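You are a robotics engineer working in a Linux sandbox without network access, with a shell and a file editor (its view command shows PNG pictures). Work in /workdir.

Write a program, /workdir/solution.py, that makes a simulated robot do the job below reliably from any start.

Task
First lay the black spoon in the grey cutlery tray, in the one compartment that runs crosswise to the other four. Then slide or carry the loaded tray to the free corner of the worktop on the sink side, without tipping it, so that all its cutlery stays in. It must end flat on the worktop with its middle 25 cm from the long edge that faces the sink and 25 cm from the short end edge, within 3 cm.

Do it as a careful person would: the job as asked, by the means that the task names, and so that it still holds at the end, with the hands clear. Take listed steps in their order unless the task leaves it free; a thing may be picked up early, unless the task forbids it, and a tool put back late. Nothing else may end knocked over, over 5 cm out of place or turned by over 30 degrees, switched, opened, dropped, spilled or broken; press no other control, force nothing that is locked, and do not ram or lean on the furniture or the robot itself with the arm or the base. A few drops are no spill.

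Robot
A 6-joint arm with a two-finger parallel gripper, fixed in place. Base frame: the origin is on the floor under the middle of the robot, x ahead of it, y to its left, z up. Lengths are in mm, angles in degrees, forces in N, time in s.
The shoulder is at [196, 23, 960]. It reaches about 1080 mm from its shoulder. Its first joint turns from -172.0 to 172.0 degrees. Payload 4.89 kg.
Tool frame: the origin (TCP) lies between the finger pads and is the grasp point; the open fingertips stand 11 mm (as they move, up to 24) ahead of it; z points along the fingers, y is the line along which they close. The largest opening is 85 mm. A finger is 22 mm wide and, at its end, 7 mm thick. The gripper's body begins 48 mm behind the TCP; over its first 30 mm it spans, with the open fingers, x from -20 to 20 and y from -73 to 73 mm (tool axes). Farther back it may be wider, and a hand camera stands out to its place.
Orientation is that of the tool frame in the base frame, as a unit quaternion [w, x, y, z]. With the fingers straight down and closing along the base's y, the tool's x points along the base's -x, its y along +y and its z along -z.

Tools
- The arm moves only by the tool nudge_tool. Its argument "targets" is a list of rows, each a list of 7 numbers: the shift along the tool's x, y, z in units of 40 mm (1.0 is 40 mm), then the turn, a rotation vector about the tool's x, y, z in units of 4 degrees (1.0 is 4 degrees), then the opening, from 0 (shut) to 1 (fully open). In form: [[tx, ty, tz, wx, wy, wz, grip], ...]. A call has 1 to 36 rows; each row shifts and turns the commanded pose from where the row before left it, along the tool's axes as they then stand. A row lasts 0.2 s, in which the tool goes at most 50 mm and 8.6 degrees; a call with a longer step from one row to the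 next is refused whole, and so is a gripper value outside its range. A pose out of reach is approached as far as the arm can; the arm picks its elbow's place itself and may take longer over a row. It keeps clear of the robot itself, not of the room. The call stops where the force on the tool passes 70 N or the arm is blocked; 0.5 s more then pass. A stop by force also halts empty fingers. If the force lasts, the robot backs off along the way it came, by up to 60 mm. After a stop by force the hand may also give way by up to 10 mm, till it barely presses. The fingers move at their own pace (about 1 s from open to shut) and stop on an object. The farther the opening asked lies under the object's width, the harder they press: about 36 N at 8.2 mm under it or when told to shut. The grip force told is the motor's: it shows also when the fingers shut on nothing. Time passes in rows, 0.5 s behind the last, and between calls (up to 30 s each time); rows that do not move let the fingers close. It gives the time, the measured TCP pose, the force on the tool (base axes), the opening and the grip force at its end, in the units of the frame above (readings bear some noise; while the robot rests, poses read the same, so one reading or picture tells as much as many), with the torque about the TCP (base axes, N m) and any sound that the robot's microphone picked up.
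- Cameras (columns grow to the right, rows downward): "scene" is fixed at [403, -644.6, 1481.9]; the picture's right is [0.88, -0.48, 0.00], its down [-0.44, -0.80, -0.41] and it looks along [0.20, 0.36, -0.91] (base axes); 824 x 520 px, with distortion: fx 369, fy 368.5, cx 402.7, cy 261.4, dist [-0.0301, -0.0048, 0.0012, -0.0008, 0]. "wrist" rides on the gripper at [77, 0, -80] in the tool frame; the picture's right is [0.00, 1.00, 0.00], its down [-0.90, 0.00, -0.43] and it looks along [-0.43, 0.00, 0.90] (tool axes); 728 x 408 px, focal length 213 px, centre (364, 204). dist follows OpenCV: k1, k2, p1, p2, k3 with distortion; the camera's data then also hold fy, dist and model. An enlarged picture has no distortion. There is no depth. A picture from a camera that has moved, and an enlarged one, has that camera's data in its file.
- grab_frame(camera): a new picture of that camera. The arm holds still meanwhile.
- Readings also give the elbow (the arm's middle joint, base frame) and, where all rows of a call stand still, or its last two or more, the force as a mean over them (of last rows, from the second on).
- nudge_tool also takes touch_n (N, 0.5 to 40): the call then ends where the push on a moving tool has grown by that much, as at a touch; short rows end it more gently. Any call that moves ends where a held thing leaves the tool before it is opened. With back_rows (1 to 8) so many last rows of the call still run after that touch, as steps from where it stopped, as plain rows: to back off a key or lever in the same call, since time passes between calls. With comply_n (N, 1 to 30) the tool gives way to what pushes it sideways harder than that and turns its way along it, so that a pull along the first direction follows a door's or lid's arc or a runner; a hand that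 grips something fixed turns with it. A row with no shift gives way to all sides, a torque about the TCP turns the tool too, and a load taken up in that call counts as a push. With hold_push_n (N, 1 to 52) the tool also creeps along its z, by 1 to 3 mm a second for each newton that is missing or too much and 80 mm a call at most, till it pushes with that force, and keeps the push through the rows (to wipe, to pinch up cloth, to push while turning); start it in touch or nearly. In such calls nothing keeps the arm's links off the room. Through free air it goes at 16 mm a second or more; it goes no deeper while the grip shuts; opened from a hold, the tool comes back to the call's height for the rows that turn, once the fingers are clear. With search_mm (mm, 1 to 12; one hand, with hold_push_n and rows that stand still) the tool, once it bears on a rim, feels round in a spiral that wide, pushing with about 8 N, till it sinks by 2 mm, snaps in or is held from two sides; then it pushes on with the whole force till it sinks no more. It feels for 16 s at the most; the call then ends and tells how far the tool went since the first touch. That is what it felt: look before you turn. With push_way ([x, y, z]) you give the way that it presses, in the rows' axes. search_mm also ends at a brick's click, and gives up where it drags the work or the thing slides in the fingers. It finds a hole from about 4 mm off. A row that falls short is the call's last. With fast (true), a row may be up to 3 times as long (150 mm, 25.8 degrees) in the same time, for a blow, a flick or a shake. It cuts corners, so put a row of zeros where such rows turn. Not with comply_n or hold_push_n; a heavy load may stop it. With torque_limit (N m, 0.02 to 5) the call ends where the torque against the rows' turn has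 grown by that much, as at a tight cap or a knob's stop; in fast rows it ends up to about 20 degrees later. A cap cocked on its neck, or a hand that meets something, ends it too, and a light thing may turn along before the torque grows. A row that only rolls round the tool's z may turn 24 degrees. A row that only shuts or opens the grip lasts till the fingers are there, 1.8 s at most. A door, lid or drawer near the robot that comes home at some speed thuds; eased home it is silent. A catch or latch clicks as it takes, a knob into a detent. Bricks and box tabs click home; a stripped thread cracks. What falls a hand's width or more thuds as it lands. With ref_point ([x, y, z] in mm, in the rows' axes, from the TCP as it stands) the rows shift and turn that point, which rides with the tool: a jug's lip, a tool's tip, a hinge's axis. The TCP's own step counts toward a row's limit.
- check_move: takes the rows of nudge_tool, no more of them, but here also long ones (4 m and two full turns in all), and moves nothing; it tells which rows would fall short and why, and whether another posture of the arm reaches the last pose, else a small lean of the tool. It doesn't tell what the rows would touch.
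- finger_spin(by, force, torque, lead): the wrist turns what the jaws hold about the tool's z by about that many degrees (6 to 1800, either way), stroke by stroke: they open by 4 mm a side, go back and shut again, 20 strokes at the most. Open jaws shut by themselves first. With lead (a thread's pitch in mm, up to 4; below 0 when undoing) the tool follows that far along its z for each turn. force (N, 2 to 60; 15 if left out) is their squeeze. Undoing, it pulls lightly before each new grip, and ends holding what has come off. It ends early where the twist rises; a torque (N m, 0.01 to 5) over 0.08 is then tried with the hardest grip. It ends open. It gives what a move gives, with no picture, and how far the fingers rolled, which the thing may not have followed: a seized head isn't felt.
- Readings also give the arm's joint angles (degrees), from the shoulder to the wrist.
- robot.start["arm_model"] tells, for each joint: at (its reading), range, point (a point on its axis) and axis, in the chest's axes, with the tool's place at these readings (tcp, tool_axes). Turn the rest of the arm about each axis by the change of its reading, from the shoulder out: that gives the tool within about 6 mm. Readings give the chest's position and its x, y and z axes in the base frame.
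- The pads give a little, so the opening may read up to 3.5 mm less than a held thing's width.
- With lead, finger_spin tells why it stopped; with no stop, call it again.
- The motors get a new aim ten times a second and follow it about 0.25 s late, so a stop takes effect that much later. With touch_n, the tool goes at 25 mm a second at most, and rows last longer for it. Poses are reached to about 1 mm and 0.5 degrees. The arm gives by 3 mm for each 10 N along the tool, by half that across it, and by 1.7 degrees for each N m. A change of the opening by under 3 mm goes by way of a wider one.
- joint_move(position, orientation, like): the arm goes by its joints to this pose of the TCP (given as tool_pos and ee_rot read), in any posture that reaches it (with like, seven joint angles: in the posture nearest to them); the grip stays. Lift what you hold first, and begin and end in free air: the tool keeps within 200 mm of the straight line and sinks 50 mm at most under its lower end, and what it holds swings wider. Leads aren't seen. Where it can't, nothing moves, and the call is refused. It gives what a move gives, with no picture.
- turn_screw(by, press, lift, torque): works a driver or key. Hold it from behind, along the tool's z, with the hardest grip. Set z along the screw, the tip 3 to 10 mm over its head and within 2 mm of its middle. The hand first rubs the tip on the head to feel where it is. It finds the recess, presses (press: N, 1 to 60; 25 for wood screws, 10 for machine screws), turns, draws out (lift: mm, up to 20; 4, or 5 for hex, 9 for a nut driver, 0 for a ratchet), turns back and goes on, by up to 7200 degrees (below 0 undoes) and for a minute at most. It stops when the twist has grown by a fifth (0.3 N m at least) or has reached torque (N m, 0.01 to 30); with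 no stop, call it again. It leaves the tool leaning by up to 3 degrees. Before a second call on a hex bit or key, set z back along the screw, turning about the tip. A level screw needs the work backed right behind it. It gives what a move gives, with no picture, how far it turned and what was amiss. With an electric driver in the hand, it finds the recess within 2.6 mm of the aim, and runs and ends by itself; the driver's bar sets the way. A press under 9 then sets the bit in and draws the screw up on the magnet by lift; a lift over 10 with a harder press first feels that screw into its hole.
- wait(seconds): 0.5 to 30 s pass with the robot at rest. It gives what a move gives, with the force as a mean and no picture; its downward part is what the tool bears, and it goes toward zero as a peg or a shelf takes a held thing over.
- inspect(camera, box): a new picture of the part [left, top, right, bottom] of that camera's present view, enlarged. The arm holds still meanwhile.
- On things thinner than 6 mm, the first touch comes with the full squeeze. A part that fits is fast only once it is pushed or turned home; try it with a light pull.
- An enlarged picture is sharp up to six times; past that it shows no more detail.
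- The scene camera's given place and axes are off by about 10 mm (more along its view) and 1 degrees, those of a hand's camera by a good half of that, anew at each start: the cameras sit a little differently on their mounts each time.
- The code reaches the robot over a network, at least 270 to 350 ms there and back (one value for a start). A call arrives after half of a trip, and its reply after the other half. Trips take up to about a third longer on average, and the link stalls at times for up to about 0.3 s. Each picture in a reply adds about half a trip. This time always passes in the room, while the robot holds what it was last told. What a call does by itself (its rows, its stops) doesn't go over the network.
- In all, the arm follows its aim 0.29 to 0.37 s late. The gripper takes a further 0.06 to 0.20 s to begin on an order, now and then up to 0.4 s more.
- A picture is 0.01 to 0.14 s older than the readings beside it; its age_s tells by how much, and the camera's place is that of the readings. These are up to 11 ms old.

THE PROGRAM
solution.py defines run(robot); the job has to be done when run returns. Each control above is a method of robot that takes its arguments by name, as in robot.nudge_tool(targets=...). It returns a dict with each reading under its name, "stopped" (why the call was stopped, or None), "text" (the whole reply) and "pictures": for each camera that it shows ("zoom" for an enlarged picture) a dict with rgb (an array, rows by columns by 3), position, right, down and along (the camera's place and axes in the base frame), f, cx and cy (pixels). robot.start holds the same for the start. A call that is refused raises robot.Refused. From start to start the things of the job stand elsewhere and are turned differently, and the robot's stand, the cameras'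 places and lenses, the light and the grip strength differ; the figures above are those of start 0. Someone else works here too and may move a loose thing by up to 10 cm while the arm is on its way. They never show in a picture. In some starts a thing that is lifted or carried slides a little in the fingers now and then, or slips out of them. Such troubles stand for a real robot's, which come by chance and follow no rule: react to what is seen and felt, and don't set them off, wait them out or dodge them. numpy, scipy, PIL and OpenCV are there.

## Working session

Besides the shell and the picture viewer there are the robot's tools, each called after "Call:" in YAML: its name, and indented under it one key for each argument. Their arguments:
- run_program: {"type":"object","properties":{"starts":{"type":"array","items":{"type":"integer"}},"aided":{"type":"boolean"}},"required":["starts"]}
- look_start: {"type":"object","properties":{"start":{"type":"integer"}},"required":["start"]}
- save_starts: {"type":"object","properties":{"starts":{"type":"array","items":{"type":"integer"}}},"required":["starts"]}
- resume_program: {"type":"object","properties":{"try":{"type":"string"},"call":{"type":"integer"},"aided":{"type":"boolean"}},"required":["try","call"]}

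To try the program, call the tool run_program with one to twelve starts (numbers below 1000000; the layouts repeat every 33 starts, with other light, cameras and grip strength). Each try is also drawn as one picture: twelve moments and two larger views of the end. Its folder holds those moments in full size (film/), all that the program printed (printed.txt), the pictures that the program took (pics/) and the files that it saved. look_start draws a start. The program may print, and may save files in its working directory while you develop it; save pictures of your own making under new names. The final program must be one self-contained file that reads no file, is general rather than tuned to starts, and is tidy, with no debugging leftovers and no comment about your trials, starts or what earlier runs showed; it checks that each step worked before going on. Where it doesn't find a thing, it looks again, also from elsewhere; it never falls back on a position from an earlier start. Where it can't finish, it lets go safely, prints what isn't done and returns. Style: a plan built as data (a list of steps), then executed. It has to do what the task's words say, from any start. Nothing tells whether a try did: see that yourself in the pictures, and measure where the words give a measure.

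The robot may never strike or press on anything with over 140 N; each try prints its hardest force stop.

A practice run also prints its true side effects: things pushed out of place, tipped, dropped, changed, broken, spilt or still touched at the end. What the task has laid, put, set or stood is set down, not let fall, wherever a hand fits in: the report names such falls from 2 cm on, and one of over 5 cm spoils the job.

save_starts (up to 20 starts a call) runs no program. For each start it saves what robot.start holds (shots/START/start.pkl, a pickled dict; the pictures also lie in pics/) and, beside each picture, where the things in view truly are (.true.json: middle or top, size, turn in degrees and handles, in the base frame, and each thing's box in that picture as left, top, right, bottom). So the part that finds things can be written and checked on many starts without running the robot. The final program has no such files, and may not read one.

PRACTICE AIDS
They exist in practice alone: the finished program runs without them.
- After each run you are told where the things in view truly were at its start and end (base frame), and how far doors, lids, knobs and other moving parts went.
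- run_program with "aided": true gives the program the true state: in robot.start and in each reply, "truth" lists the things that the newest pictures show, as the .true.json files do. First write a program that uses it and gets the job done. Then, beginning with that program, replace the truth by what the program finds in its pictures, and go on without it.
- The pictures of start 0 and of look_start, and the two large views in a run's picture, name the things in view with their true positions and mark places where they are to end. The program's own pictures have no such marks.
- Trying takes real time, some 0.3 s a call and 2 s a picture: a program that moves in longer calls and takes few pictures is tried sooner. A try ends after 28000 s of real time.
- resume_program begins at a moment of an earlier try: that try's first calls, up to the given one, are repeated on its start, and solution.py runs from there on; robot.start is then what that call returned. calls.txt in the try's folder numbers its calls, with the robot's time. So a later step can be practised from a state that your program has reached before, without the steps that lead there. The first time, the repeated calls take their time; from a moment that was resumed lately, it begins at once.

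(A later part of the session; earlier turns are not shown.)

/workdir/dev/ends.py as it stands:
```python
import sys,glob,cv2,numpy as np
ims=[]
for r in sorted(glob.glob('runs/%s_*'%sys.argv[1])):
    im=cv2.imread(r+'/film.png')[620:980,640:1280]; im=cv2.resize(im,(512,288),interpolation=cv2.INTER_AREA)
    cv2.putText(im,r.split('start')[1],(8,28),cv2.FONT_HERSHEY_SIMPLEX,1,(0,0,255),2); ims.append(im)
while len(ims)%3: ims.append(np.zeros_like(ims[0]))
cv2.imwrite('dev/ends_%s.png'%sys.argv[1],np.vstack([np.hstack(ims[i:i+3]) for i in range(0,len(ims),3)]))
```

Call:
run_program:
  starts: [214,215,216,217,218,219,220,221,222,223,224]

```text
start 214: the program ran to its end; ended at 208 s after 79 calls; force stops 0; side effects: none; picture: runs/055_start214/film.png
truly, at the start (base frame, mm): black spoon middle [421.0, -605.0, 925.0], turned -151.0 degrees; tray top [483.0, -434.0, 918.0], turned -180.0 degrees; cutlery tray middle [483.0, -296.0, 939.0], turned -180.0 degrees; peninsula worktop top [765.0, -420.0, 914.0], turned 180.0 degrees; kitchen scale tare button middle [814.0, 115.0, 933.0], slid to -0.0 (shut 0.0, open 2.0); dessert spoon middle [517.0, -263.0, 927.0], turned 90.0 degrees
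truly, at the end (base frame, mm): black spoon middle [596.0, -38.0, 929.0], turned 179.0 degrees; tray top [602.0, -39.0, 918.0], turned 180.0 degrees; cutlery tray middle [603.0, 99.0, 939.0], turned 180.0 degrees; peninsula worktop top [765.0, -420.0, 914.0], turned 180.0 degrees; fork middle [585.0, 132.0, 929.0], turned 90.0 degrees; dessert spoon middle [637.0, 132.0, 927.0], turned 90.0 degrees; fork middle [553.0, 133.0, 929.0], turned 90.0 degrees; kitchen scale tare button middle [814.0, 115.0, 933.0], slid to -0.0 (shut 0.0, open 2.0); kitchen scale middle [900.0, 170.0, 923.0], turned -90.0 degrees; plastic board middle [990.0, -130.0, 919.0], turned -88.0 degrees
truly, parts that move: kitchen scale tare button slides from 0 (shut) to 2 (open) mm: -0 at the start, -0 to -0 on the way, -0 at the end
The tray's middle is 253 mm from the long edge and 249 mm from the end edge.
Done: the spoon lies in the crosswise compartment and the tray stands at the corner.

start 215: the program ran to its end; ended at 209 s after 81 calls; force stops 0; side effects: none; picture: runs/055_start215/film.png
truly, at the start (base frame, mm): black spoon middle [767.0, -664.0, 925.0], turned -173.0 degrees; tray top [726.0, -400.0, 918.0], turned 180.0 degrees; cutlery tray middle [726.0, -262.0, 939.0], turned 180.0 degrees; peninsula worktop top [815.0, -420.0, 914.0], turned 180.0 degrees
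truly, at the end (base frame, mm): black spoon middle [650.0, -38.0, 929.0], turned -180.0 degrees; tray top [650.0, -38.0, 918.0], turned -180.0 degrees; cutlery tray middle [650.0, 100.0, 939.0], turned -180.0 degrees; peninsula worktop top [815.0, -420.0, 914.0], turned 180.0 degrees; dessert spoon middle [684.0, 134.0, 927.0], turned 90.0 degrees; fork middle [632.0, 133.0, 929.0], turned 90.0 degrees; fork middle [600.0, 133.0, 929.0], turned 90.0 degrees; kitchen scale tare button middle [907.0, 115.0, 933.0], slid to -0.0 (shut 0.0, open 2.0); plastic board middle [1040.0, -130.0, 919.0], turned -88.0 degrees; kitchen scale middle [993.0, 170.0, 923.0], turned -90.0 degrees
truly, parts that move: kitchen scale tare button slides from 0 (shut) to 2 (open) mm: -0 at the start, -0 to -0 on the way, -0 at the end; curry jar flip lid turns from 0 (shut) to 170 (open) degrees: 152 at the start, 152 to 152 on the way, 152 at the end; curry jar inner flap turns from 0 (shut) to 110 (open) degrees: -0 at the start, -0 to -0 on the way, -0 at the end
The tray's middle is 248 mm from the long edge and 248 mm from the end edge.
Done: the spoon lies in the crosswise compartment and the tray stands at the corner.

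start 216: the program ran to its end; ended at 245 s after 95 calls; force stops 0; side effects: none; picture: runs/055_start216/film.png
truly, at the start (base frame, mm): black spoon middle [437.0, -604.0, 925.0], turned 42.0 degrees; tray top [588.0, -364.0, 918.0], turned 180.0 degrees; cutlery tray middle [588.0, -226.0, 939.0], turned 180.0 degrees; peninsula worktop top [715.0, -420.0, 914.0], turned 180.0 degrees; fork middle [570.0, -193.0, 929.0], turned 90.0 degrees; fork middle [538.0, -193.0, 929.0], turned 90.0 degrees; dessert spoon middle [622.0, -193.0, 927.0], turned 90.0 degrees
truly, at the end (base frame, mm): black spoon middle [550.0, -43.0, 929.0], turned 0.0 degrees; tray top [551.0, -41.0, 918.0], turned 180.0 degrees; cutlery tray middle [551.0, 97.0, 939.0], turned 180.0 degrees; peninsula worktop top [715.0, -420.0, 914.0], turned 180.0 degrees; fork middle [534.0, 130.0, 929.0], turned 90.0 degrees; dessert spoon middle [586.0, 130.0, 927.0], turned 90.0 degrees; fork middle [502.0, 130.0, 929.0], turned 90.0 degrees; kitchen scale tare button middle [778.0, 115.0, 933.0], slid to -0.0 (shut 0.0, open 2.0); kitchen scale middle [864.0, 170.0, 923.0], turned -90.0 degrees; plastic board middle [940.0, -130.0, 919.0], turned -88.0 degrees
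truly, parts that move: kitchen scale tare button slides from 0 (shut) to 2 (open) mm: -0 at the start, -0 to -0 on the way, -0 at the end
Could not grip the spoon: the spoon does not show where it was
The tray's middle is 250 mm from the long edge and 248 mm from the end edge.
Done: the spoon lies in the crosswise compartment and the tray stands at the corner.

start 217: the program ran to its end; ended at 287 s after 115 calls; force stops 0; side effects: none; picture: runs/055_start217/film.png
truly, at the start (base frame, mm): black spoon middle [702.0, -730.0, 925.0], turned -21.0 degrees; tray top [767.0, -452.0, 918.0], turned 180.0 degrees; cutlery tray middle [767.0, -314.0, 939.0], turned 180.0 degrees; peninsula worktop top [815.0, -470.0, 914.0], turned 180.0 degrees; fork middle [717.0, -281.0, 929.0], turned 90.0 degrees; fork middle [749.0, -281.0, 929.0], turned 90.0 degrees; dessert spoon middle [801.0, -281.0, 927.0], turned 90.0 degrees
truly, at the end (base frame, mm): black spoon middle [643.0, -97.0, 929.0], turned 0.0 degrees; tray top [647.0, -96.0, 918.0], turned 180.0 degrees; cutlery tray middle [648.0, 42.0, 939.0], turned 180.0 degrees; peninsula worktop top [815.0, -470.0, 914.0], turned 180.0 degrees; fork middle [630.0, 76.0, 929.0], turned 90.0 degrees; dessert spoon middle [682.0, 75.0, 927.0], turned 90.0 degrees; fork middle [598.0, 76.0, 929.0], turned 90.0 degrees; plastic board middle [1040.0, -180.0, 919.0], turned -88.0 degrees
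truly, parts that move: curry jar inner flap turns from 0 (shut) to 110 (open) degrees: -0 at the start, -0 to -0 on the way, -0 at the end; curry jar flip lid turns from 0 (shut) to 170 (open) degrees: 152 at the start, 152 to 152 on the way, 152 at the end
Could not carry the spoon to the tray: stopped in row 1: the held thing left the tool; the commanded pose is now the measured one
Could not carry the spoon to the tray: stopped in row 9: the held thing left the tool; the commanded pose is now the measured one
The tray's middle is 249 mm from the long edge and 257 mm from the end edge.
Done: the spoon lies in the crosswise compartment and the tray stands at the corner.

start 218: the program ran to its end; ended at 210 s after 81 calls; force stops 0; side effects: none; picture: runs/055_start218/film.png
truly, at the start (base frame, mm): black spoon middle [500.0, -514.0, 925.0], turned -17.0 degrees; tray top [621.0, -320.0, 918.0], turned 180.0 degrees; cutlery tray middle [621.0, -182.0, 939.0], turned 180.0 degrees; peninsula worktop top [715.0, -370.0, 914.0], turned 180.0 degrees; fork middle [571.0, -149.0, 929.0], turned 90.0 degrees; fork middle [603.0, -149.0, 929.0], turned 90.0 degrees
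truly, at the end (base frame, mm): black spoon middle [550.0, 9.0, 929.0], turned 0.0 degrees; tray top [548.0, 11.0, 918.0], turned 180.0 degrees; cutlery tray middle [548.0, 149.0, 939.0], turned 180.0 degrees; peninsula worktop top [715.0, -370.0, 914.0], turned 180.0 degrees; dessert spoon middle [582.0, 182.0, 927.0], turned 90.0 degrees; fork middle [530.0, 182.0, 929.0], turned 90.0 degrees; fork middle [498.0, 182.0, 929.0], turned 90.0 degrees; kitchen scale tare button middle [769.0, 165.0, 933.0], slid to -0.0 (shut 0.0, open 2.0); kitchen scale middle [855.0, 220.0, 923.0], turned -90.0 degrees; plastic board middle [940.0, -80.0, 919.0], turned -88.0 degrees
truly, parts that move: kitchen scale tare button slides from 0 (shut) to 2 (open) mm: -0 at the start, -0 to -0 on the way, -0 at the end; curry jar flip lid turns from 0 (shut) to 170 (open) degrees: 152 at the start, 152 to 152 on the way, 152 at the end; curry jar inner flap turns from 0 (shut) to 110 (open) degrees: -0 at the start, -0 to -0 on the way, -0 at the end
The tray's middle is 249 mm from the long edge and 252 mm from the end edge.
Done: the spoon lies in the crosswise compartment and the tray stands at the corner.

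start 219: the program ran to its end; ended at 206 s after 78 calls; force stops 0; side effects: none; picture: runs/055_start219/film.png
truly, at the start (base frame, mm): black spoon middle [419.0, -646.0, 925.0], turned 101.0 degrees; tray top [721.0, -441.0, 918.0], turned 180.0 degrees; cutlery tray middle [721.0, -303.0, 939.0], turned 180.0 degrees; peninsula worktop top [765.0, -420.0, 914.0], turned 180.0 degrees; fork middle [703.0, -270.0, 929.0], turned 90.0 degrees; dessert spoon middle [755.0, -270.0, 927.0], turned 90.0 degrees
truly, at the end (base frame, mm): black spoon middle [594.0, -37.0, 929.0], turned 180.0 degrees; tray top [596.0, -37.0, 918.0], turned -180.0 degrees; cutlery tray middle [596.0, 101.0, 939.0], turned -180.0 degrees; peninsula worktop top [765.0, -420.0, 914.0], turned 180.0 degrees; dessert spoon middle [630.0, 134.0, 927.0], turned 90.0 degrees; fork middle [578.0, 134.0, 929.0], turned 90.0 degrees; fork middle [546.0, 134.0, 929.0], turned 90.0 degrees; plastic board middle [990.0, -130.0, 919.0], turned -88.0 degrees; kitchen scale middle [990.0, 125.0, 923.0], turned -90.0 degrees
truly, parts that move: kitchen scale tare button slides from 0 (shut) to 2 (open) mm: -0 at the start, -0 to -0 on the way, -0 at the end; curry jar inner flap turns from 0 (shut) to 110 (open) degrees: -0 at the start, -0 to -0 on the way, -0 at the end; curry jar flip lid turns from 0 (shut) to 170 (open) degrees: 152 at the start, 152 to 152 on the way, 152 at the end
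The tray's middle is 247 mm from the long edge and 248 mm from the end edge.
Done: the spoon lies in the crosswise compartment and the tray stands at the corner.

start 220: the program ran to its end; ended at 252 s after 94 calls; force stops 0; side effects: none; picture: runs/055_start220/film.png
truly, at the start (base frame, mm): black spoon middle [639.0, -781.0, 925.0], turned 95.0 degrees; tray top [667.0, -416.0, 918.0], turned 180.0 degrees; cutlery tray middle [667.0, -278.0, 939.0], turned 180.0 degrees; peninsula worktop top [765.0, -420.0, 914.0], turned 180.0 degrees; fork middle [617.0, -245.0, 929.0], turned 90.0 degrees; fork middle [649.0, -245.0, 929.0], turned 90.0 degrees; dessert spoon middle [701.0, -245.0, 927.0], turned 90.0 degrees
truly, at the end (base frame, mm): black spoon middle [600.0, -40.0, 929.0], turned 179.0 degrees; tray top [601.0, -39.0, 918.0], turned 180.0 degrees; cutlery tray middle [602.0, 99.0, 939.0], turned 180.0 degrees; peninsula worktop top [765.0, -420.0, 914.0], turned 180.0 degrees; fork middle [584.0, 132.0, 929.0], turned 90.0 degrees; dessert spoon middle [636.0, 132.0, 927.0], turned 90.0 degrees; fork middle [552.0, 132.0, 929.0], turned 90.0 degrees; plastic board middle [990.0, -130.0, 919.0], turned -88.0 degrees
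truly, parts that move: curry jar flip lid turns from 0 (shut) to 170 (open) degrees: 152 at the start, 152 to 152 on the way, 152 at the end; curry jar inner flap turns from 0 (shut) to 110 (open) degrees: -0 at the start, -0 to -0 on the way, -0 at the end
Could not grip the spoon: the spoon does not show where it was
The tray's middle is 252 mm from the long edge and 250 mm from the end edge.
Done: the spoon lies in the crosswise compartment and the tray stands at the corner.

start 221: the program ran to its end; ended at 294 s after 129 calls; force stops 0; side effects: none; picture: runs/055_start221/film.png
truly, at the start (base frame, mm): black spoon middle [578.0, -600.0, 925.0], turned 119.0 degrees; tray top [613.0, -412.0, 918.0], turned 180.0 degrees; cutlery tray middle [613.0, -274.0, 939.0], turned 180.0 degrees; peninsula worktop top [765.0, -420.0, 914.0], turned 180.0 degrees; fork middle [563.0, -241.0, 929.0], turned 90.0 degrees; fork middle [595.0, -241.0, 929.0], turned 90.0 degrees; dessert spoon middle [647.0, -241.0, 927.0], turned 90.0 degrees
truly, at the end (base frame, mm): black spoon middle [601.0, -42.0, 929.0], turned -180.0 degrees; tray top [601.0, -40.0, 918.0], turned -180.0 degrees; cutlery tray middle [601.0, 98.0, 939.0], turned -180.0 degrees; peninsula worktop top [765.0, -420.0, 914.0], turned 180.0 degrees; fork middle [583.0, 131.0, 929.0], turned 90.0 degrees; dessert spoon middle [636.0, 131.0, 927.0], turned 90.0 degrees; fork middle [551.0, 130.0, 929.0], turned 90.0 degrees; kitchen scale tare button middle [816.0, 115.0, 933.0], slid to -0.0 (shut 0.0, open 2.0); kitchen scale middle [902.0, 170.0, 923.0], turned -90.0 degrees; plastic board middle [990.0, -130.0, 919.0], turned -88.0 degrees
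truly, parts that move: kitchen scale tare button slides from 0 (shut) to 2 (open) mm: -0 at the start, -0 to -0 on the way, -0 at the end; curry jar flip lid turns from 0 (shut) to 170 (open) degrees: 152 at the start, 152 to 152 on the way, 152 at the end
Could not grip the spoon: the spoon does not show where it was
Could not carry the spoon to the tray: stopped in row 14: the held thing left the tool; the commanded pose is now the measured one
Could not carry the spoon to the tray: the spoon is no longer in the hand
The tray's middle is 249 mm from the long edge and 250 mm from the end edge.
Done: the spoon lies in the crosswise compartment and the tray stands at the corner.

start 222: the program ran to its end; ended at 240 s after 95 calls; force stops 0; side effects: none; picture: runs/055_start222/film.png
truly, at the start (base frame, mm): black spoon middle [530.0, -527.0, 925.0], turned -45.0 degrees; tray top [585.0, -381.0, 918.0], turned 180.0 degrees; cutlery tray middle [585.0, -243.0, 939.0], turned 180.0 degrees; peninsula worktop top [765.0, -420.0, 914.0], turned 180.0 degrees; fork middle [535.0, -210.0, 929.0], turned 90.0 degrees; fork middle [567.0, -210.0, 929.0], turned 90.0 degrees; dessert spoon middle [619.0, -210.0, 927.0], turned 90.0 degrees
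truly, at the end (base frame, mm): black spoon middle [595.0, -40.0, 929.0], turned -1.0 degrees; tray top [597.0, -38.0, 918.0], turned 179.0 degrees; cutlery tray middle [599.0, 100.0, 939.0], turned 179.0 degrees; peninsula worktop top [765.0, -420.0, 914.0], turned 180.0 degrees; fork middle [581.0, 133.0, 929.0], turned 89.0 degrees; dessert spoon middle [633.0, 133.0, 927.0], turned 89.0 degrees; fork middle [549.0, 134.0, 929.0], turned 89.0 degrees; plastic board middle [990.0, -130.0, 919.0], turned -88.0 degrees
truly, parts that move: kitchen scale tare button slides from 0 (shut) to 2 (open) mm: -0 at the start, -0 to -0 on the way, -0 at the end
Could not carry the spoon to the tray: stopped in row 7: the held thing left the tool; the commanded pose is now the measured one
The tray's middle is 249 mm from the long edge and 248 mm from the end edge.
Done: the spoon lies in the crosswise compartment and the tray stands at the corner.

start 223: the program ran to its end; ended at 208 s after 80 calls; force stops 0; side effects: none; picture: runs/055_start223/film.png
truly, at the start (base frame, mm): black spoon middle [533.0, -667.0, 925.0], turned 163.0 degrees; tray top [619.0, -469.0, 918.0], turned 180.0 degrees; cutlery tray middle [619.0, -331.0, 939.0], turned 180.0 degrees; peninsula worktop top [715.0, -420.0, 914.0], turned 180.0 degrees; fork middle [569.0, -298.0, 929.0], turned 90.0 degrees; fork middle [601.0, -298.0, 929.0], turned 90.0 degrees; dessert spoon middle [653.0, -298.0, 927.0], turned 90.0 degrees
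truly, at the end (base frame, mm): black spoon middle [540.0, -41.0, 929.0], turned 180.0 degrees; tray top [547.0, -39.0, 918.0], turned 180.0 degrees; cutlery tray middle [548.0, 99.0, 939.0], turned 180.0 degrees; peninsula worktop top [715.0, -420.0, 914.0], turned 180.0 degrees; fork middle [530.0, 133.0, 929.0], turned 90.0 degrees; dessert spoon middle [582.0, 132.0, 927.0], turned 90.0 degrees; fork middle [498.0, 133.0, 929.0], turned 90.0 degrees; kitchen scale tare button middle [854.0, 68.0, 933.0], slid to -0.0 (shut 0.0, open 2.0); plastic board middle [940.0, -130.0, 919.0], turned -88.0 degrees; kitchen scale middle [940.0, 123.0, 923.0], turned -90.0 degrees
truly, parts that move: curry jar inner flap turns from 0 (shut) to 110 (open) degrees: -0 at the start, -0 to -0 on the way, -0 at the end; curry jar flip lid turns from 0 (shut) to 170 (open) degrees: 152 at the start, 152 to 152 on the way, 152 at the end; kitchen scale tare button slides from 0 (shut) to 2 (open) mm: -0 at the start, -0 to -0 on the way, -0 at the end
The tray's middle is 248 mm from the long edge and 250 mm from the end edge.
Done: the spoon lies in the crosswise compartment and the tray stands at the corner.

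start 224: the program ran to its end; ended at 249 s after 96 calls; force stops 0; side effects: none; picture: runs/055_start224/film.png
truly, at the start (base frame, mm): black spoon middle [433.0, -447.0, 925.0], turned -106.0 degrees; tray top [667.0, -335.0, 918.0], turned 180.0 degrees; cutlery tray middle [667.0, -197.0, 939.0], turned 180.0 degrees; peninsula worktop top [765.0, -370.0, 914.0], turned 180.0 degrees
truly, at the end (base frame, mm): black spoon middle [599.0, 12.0, 929.0], turned -180.0 degrees; tray top [599.0, 13.0, 918.0], turned -180.0 degrees; cutlery tray middle [599.0, 151.0, 939.0], turned -180.0 degrees; peninsula worktop top [765.0, -370.0, 914.0], turned 180.0 degrees; dessert spoon middle [632.0, 184.0, 927.0], turned 90.0 degrees; fork middle [580.0, 184.0, 929.0], turned 90.0 degrees; fork middle [548.0, 183.0, 929.0], turned 90.0 degrees; kitchen scale tare button middle [904.0, 209.0, 933.0], slid to -0.0 (shut 0.0, open 2.0); plastic board middle [990.0, -80.0, 919.0], turned -88.0 degrees
truly, parts that move: kitchen scale tare button slides from 0 (shut) to 2 (open) mm: -0 at the start, -0 to -0 on the way, -0 at the end; curry jar flip lid turns from 0 (shut) to 170 (open) degrees: 152 at the start, 152 to 152 on the way, 152 at the end
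Could not grip the spoon: the spoon does not show where it was
The tray's middle is 249 mm from the long edge and 250 mm from the end edge.
Done: the spoon lies in the crosswise compartment and the tray stands at the corner.
```

```bash
cd /workdir; for r in 053 054 055; do python dev/ends.py $r; done; python - <<'E'
import cv2,numpy as np
ims=[cv2.resize(cv2.imread('runs/053_start192/pics/%03d_wrist.png'%n),(546,306)) for n in (64,76,81,85,98,102,114,135,139)]
for im,n in zip(ims,(64,76,81,85,98,102,114,135,139)): cv2.putText(im,str(n),(8,28),0,1,(0,0,255),2)
cv2.imwrite('dev/m192.png',np.vstack([np.hstack(ims[i:i+3]) for i in (0,3,6)]))
E
md5sum solution.py dev/clean_053.py; for r in runs/05[345]_*; do cmp -s $r/solution.py solution.py || echo differs $r; done
echo slips:; grep -c "left the tool\|no longer in the hand" runs/05[345]_*/printed.txt | grep -v ":0"; echo moved:; grep -l "does not show where" runs/05[345]_*/printed.txt | wc -l; grep -L "^Done" runs/05[345]_*/printed.txt; grep -n "open(\|import \|truth\|start [0-9]" solution.py
```

```text
150c1b39e63d6024a81a9625687a8c1c  solution.py
150c1b39e63d6024a81a9625687a8c1c  dev/clean_053.py
slips:
runs/053_start192/printed.txt:1
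runs/053_start194/printed.txt:2
runs/053_start196/printed.txt:2
runs/054_start207/printed.txt:1
runs/055_start217/printed.txt:2
runs/055_start221/printed.txt:2
runs/055_start222/printed.txt:1
moved:
8
7:import copy
8:import itertools
9:from collections import Counter
10:from contextlib import suppress
11:from dataclasses import dataclass
12:from typing import Callable, Optional
14:import cv2
15:import numpy as np
16:from numpy.linalg import norm
17:from scipy.ndimage import gaussian_filter1d, maximum_filter
18:from scipy.optimize import least_squares
19:from scipy.spatial.transform import Rotation
```

View /workdir/dev/m192.png

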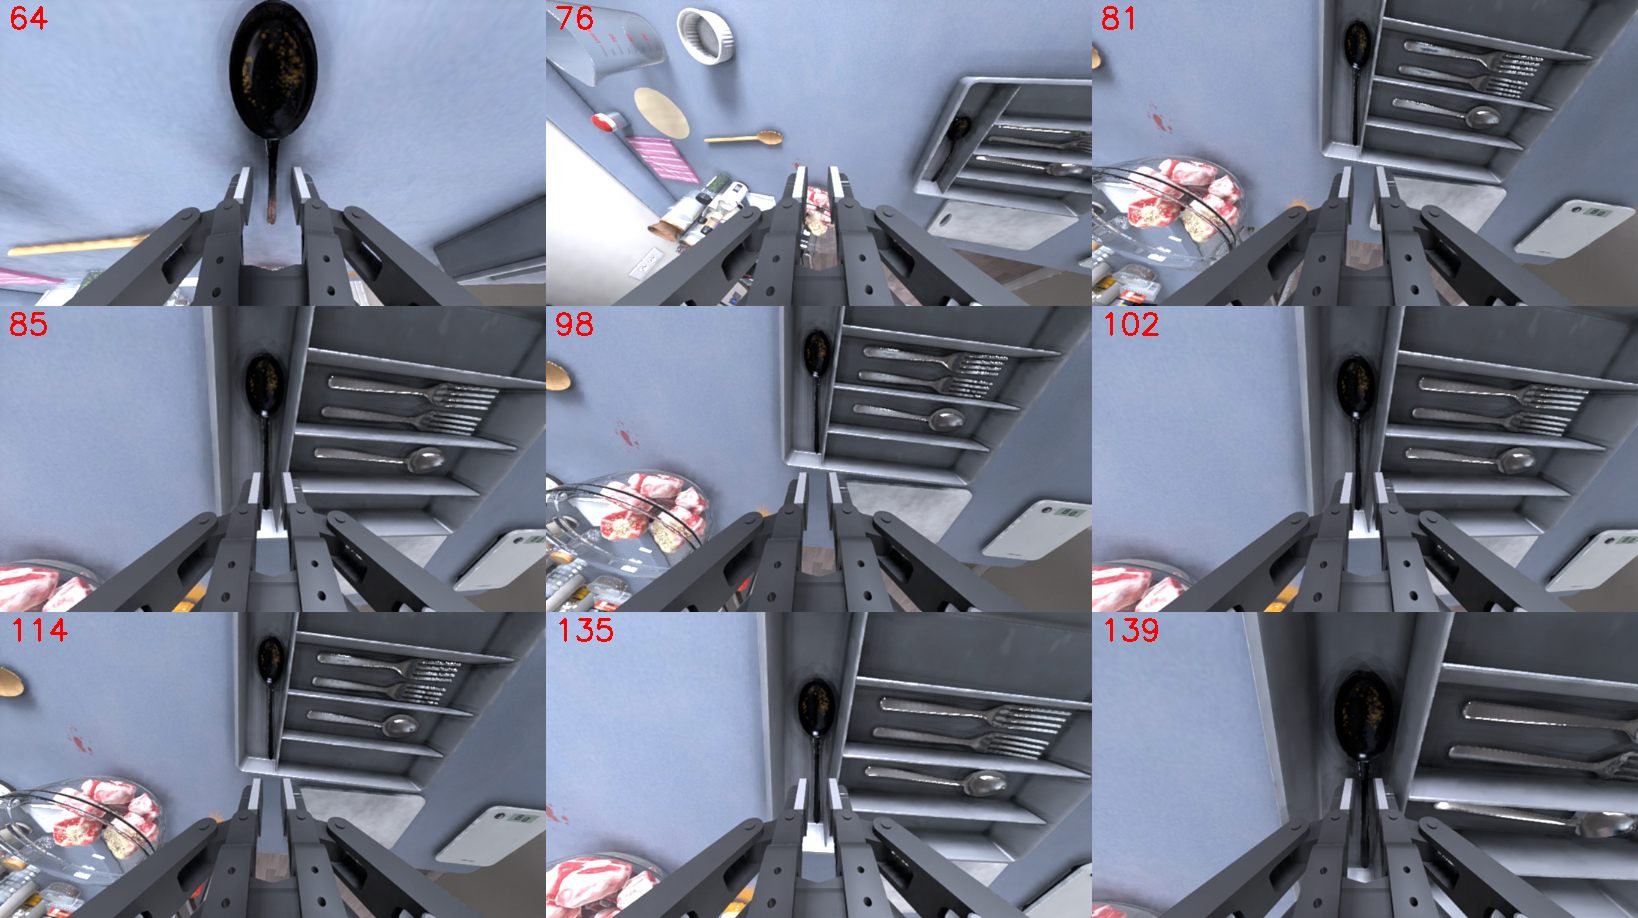

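View /workdir/dev/ends_053.png

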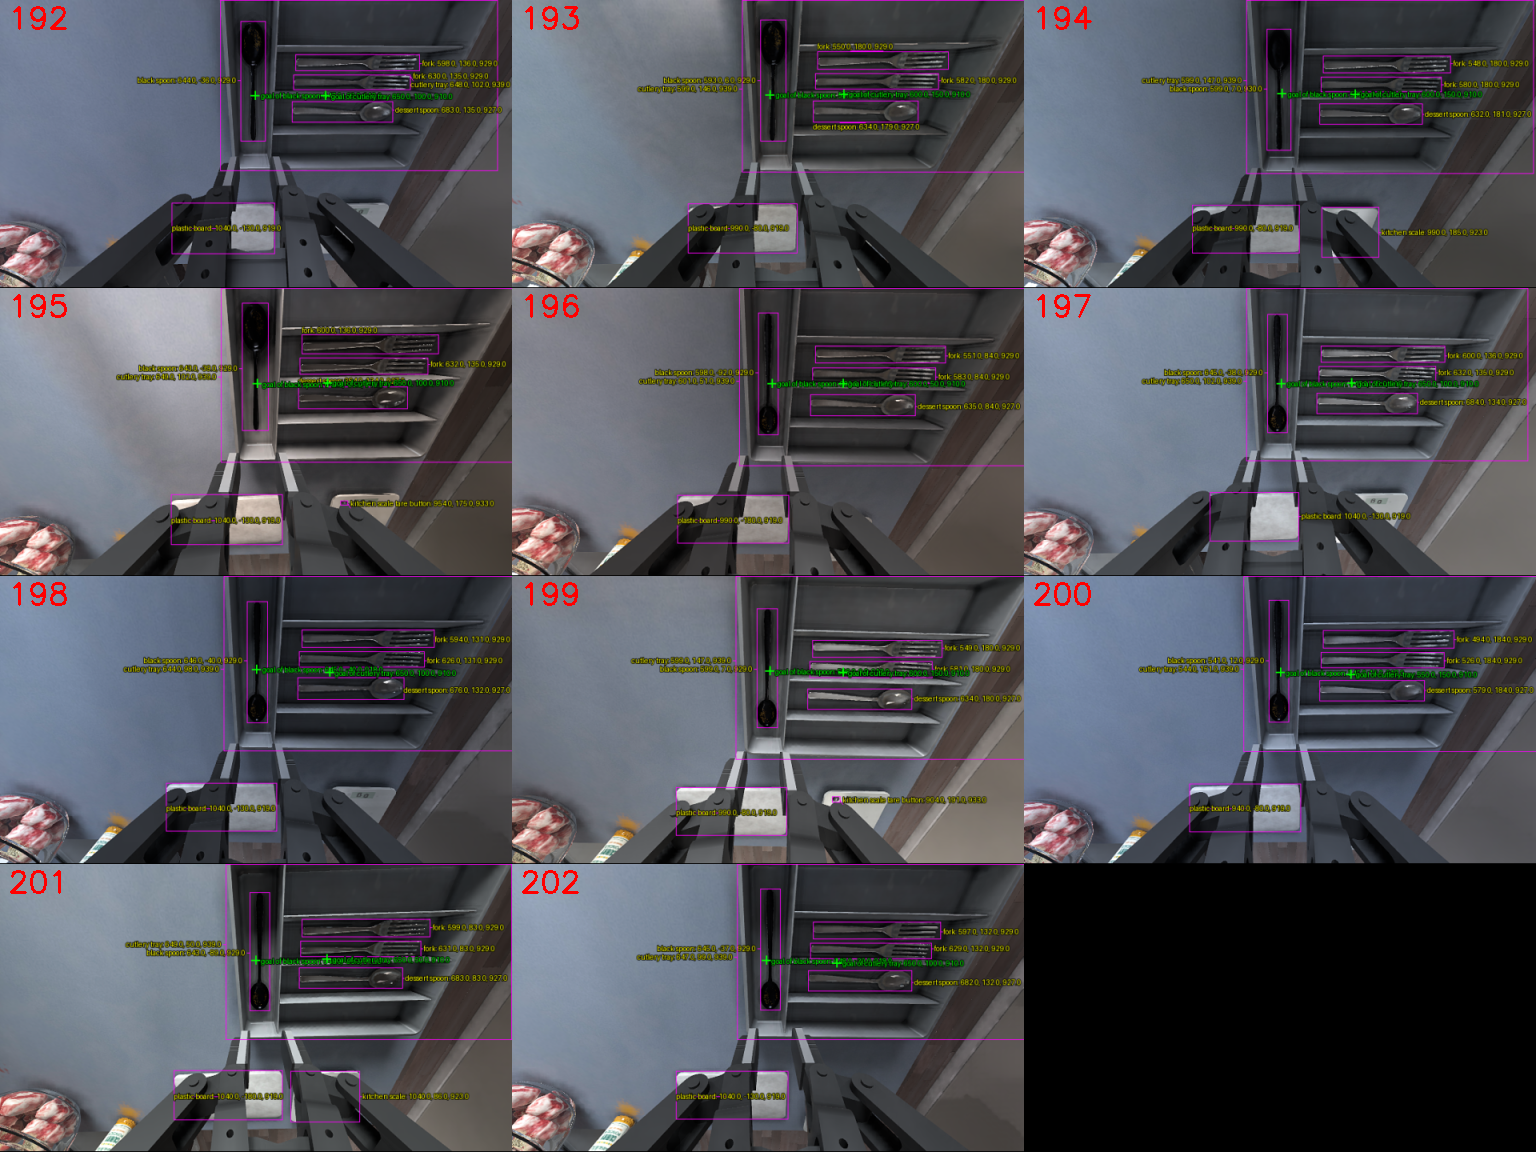

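View /workdir/dev/ends_054.png

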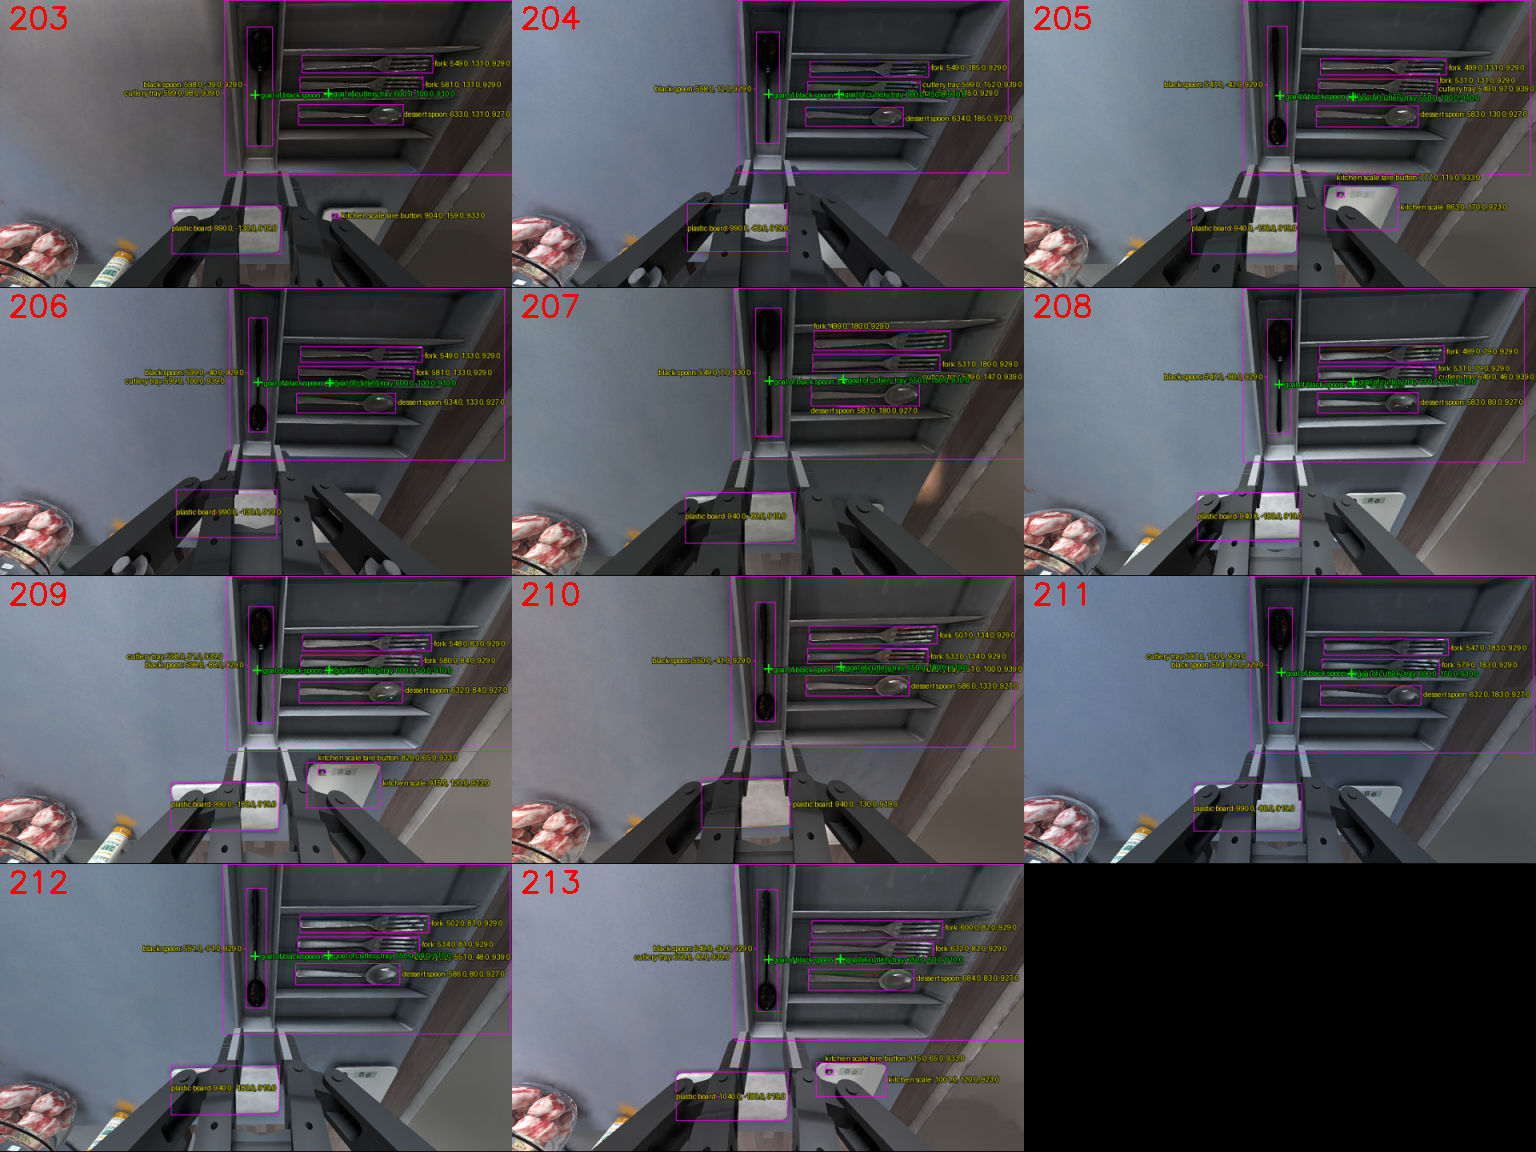

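View /workdir/dev/ends_055.png

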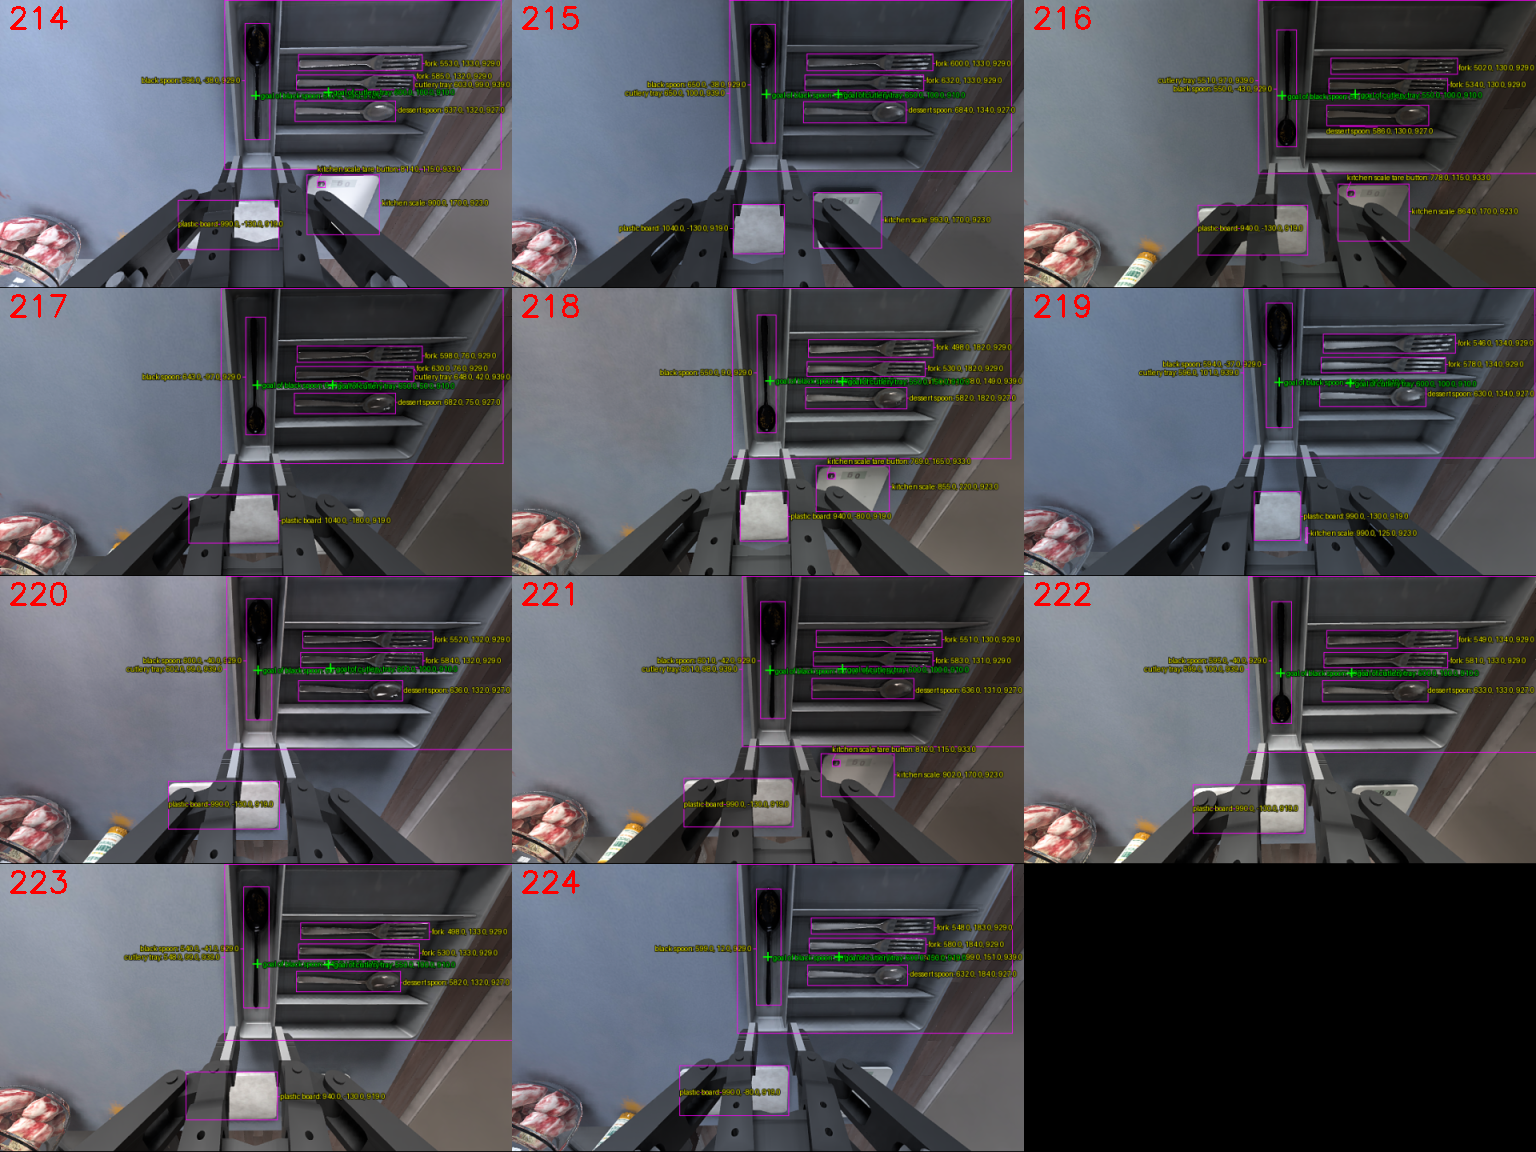

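```bash
cd /workdir; for r in runs/*_start106 runs/*_start126 runs/*_start133 runs/*_start158; do if ! grep -q "^Done" $r/printed.txt; then echo "== $r"; head -3 $r/printed.txt | cut -c1-220; fi; done; md5sum solution.py
```

```text
== runs/018_start106
Could not find the worktop's free corner: the arm fell 855 mm short
Could not find the worktop's free corner: the arm fell 855 mm short
Could not find the worktop's free corner: the arm fell 855 mm short
== runs/020_start106
CHECK {'stopped': None, 'text': "would fall short: row 1, 2, 3, 4, 5, 6, 7, 8, 9, 10, 11, 12, 13, 14, 15, 16, 17, 18, 19, 20 (row 1: the arm would meet the robot's body; short by 43.0 mm and 4.0 degrees; another posture 
MOVE 22 [-0.64  0.85 -0.07  0.    0.   -1.08  1.  ] t: 2.5
tool_pos: [43.7, -446.4, 1220.3]
== runs/024_start106
cam [ 223. -645. 1642.] [23.6, -473.7, 1218.4]
swung [520.5, -117.9, 1217.7] [-30.7, -3.8, 0.0, 82.7, 78.9, 90.0, -30.7]
looked [519.4, 263.2, 1276.3] [15.2, 5.9, 0.0, 63.9, 69.9, 90.1, -74.6]
== runs/026_start126
Could not find the tray: no tray shows
Could not find the tray: no tray shows
Could not find the tray: no tray shows
== runs/026_start133
Could not find the tray: no tray shows
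Could not find the tray: no tray shows
Could not find the tray: no tray shows
== runs/036_start158
Could not calibrate the hand camera: the views of the tray do not agree
Could not calibrate the hand camera: the views of the tray do not agree
Could not calibrate the hand camera: the views of the tray do not agree
150c1b39e63d6024a81a9625687a8c1c  solution.py
```

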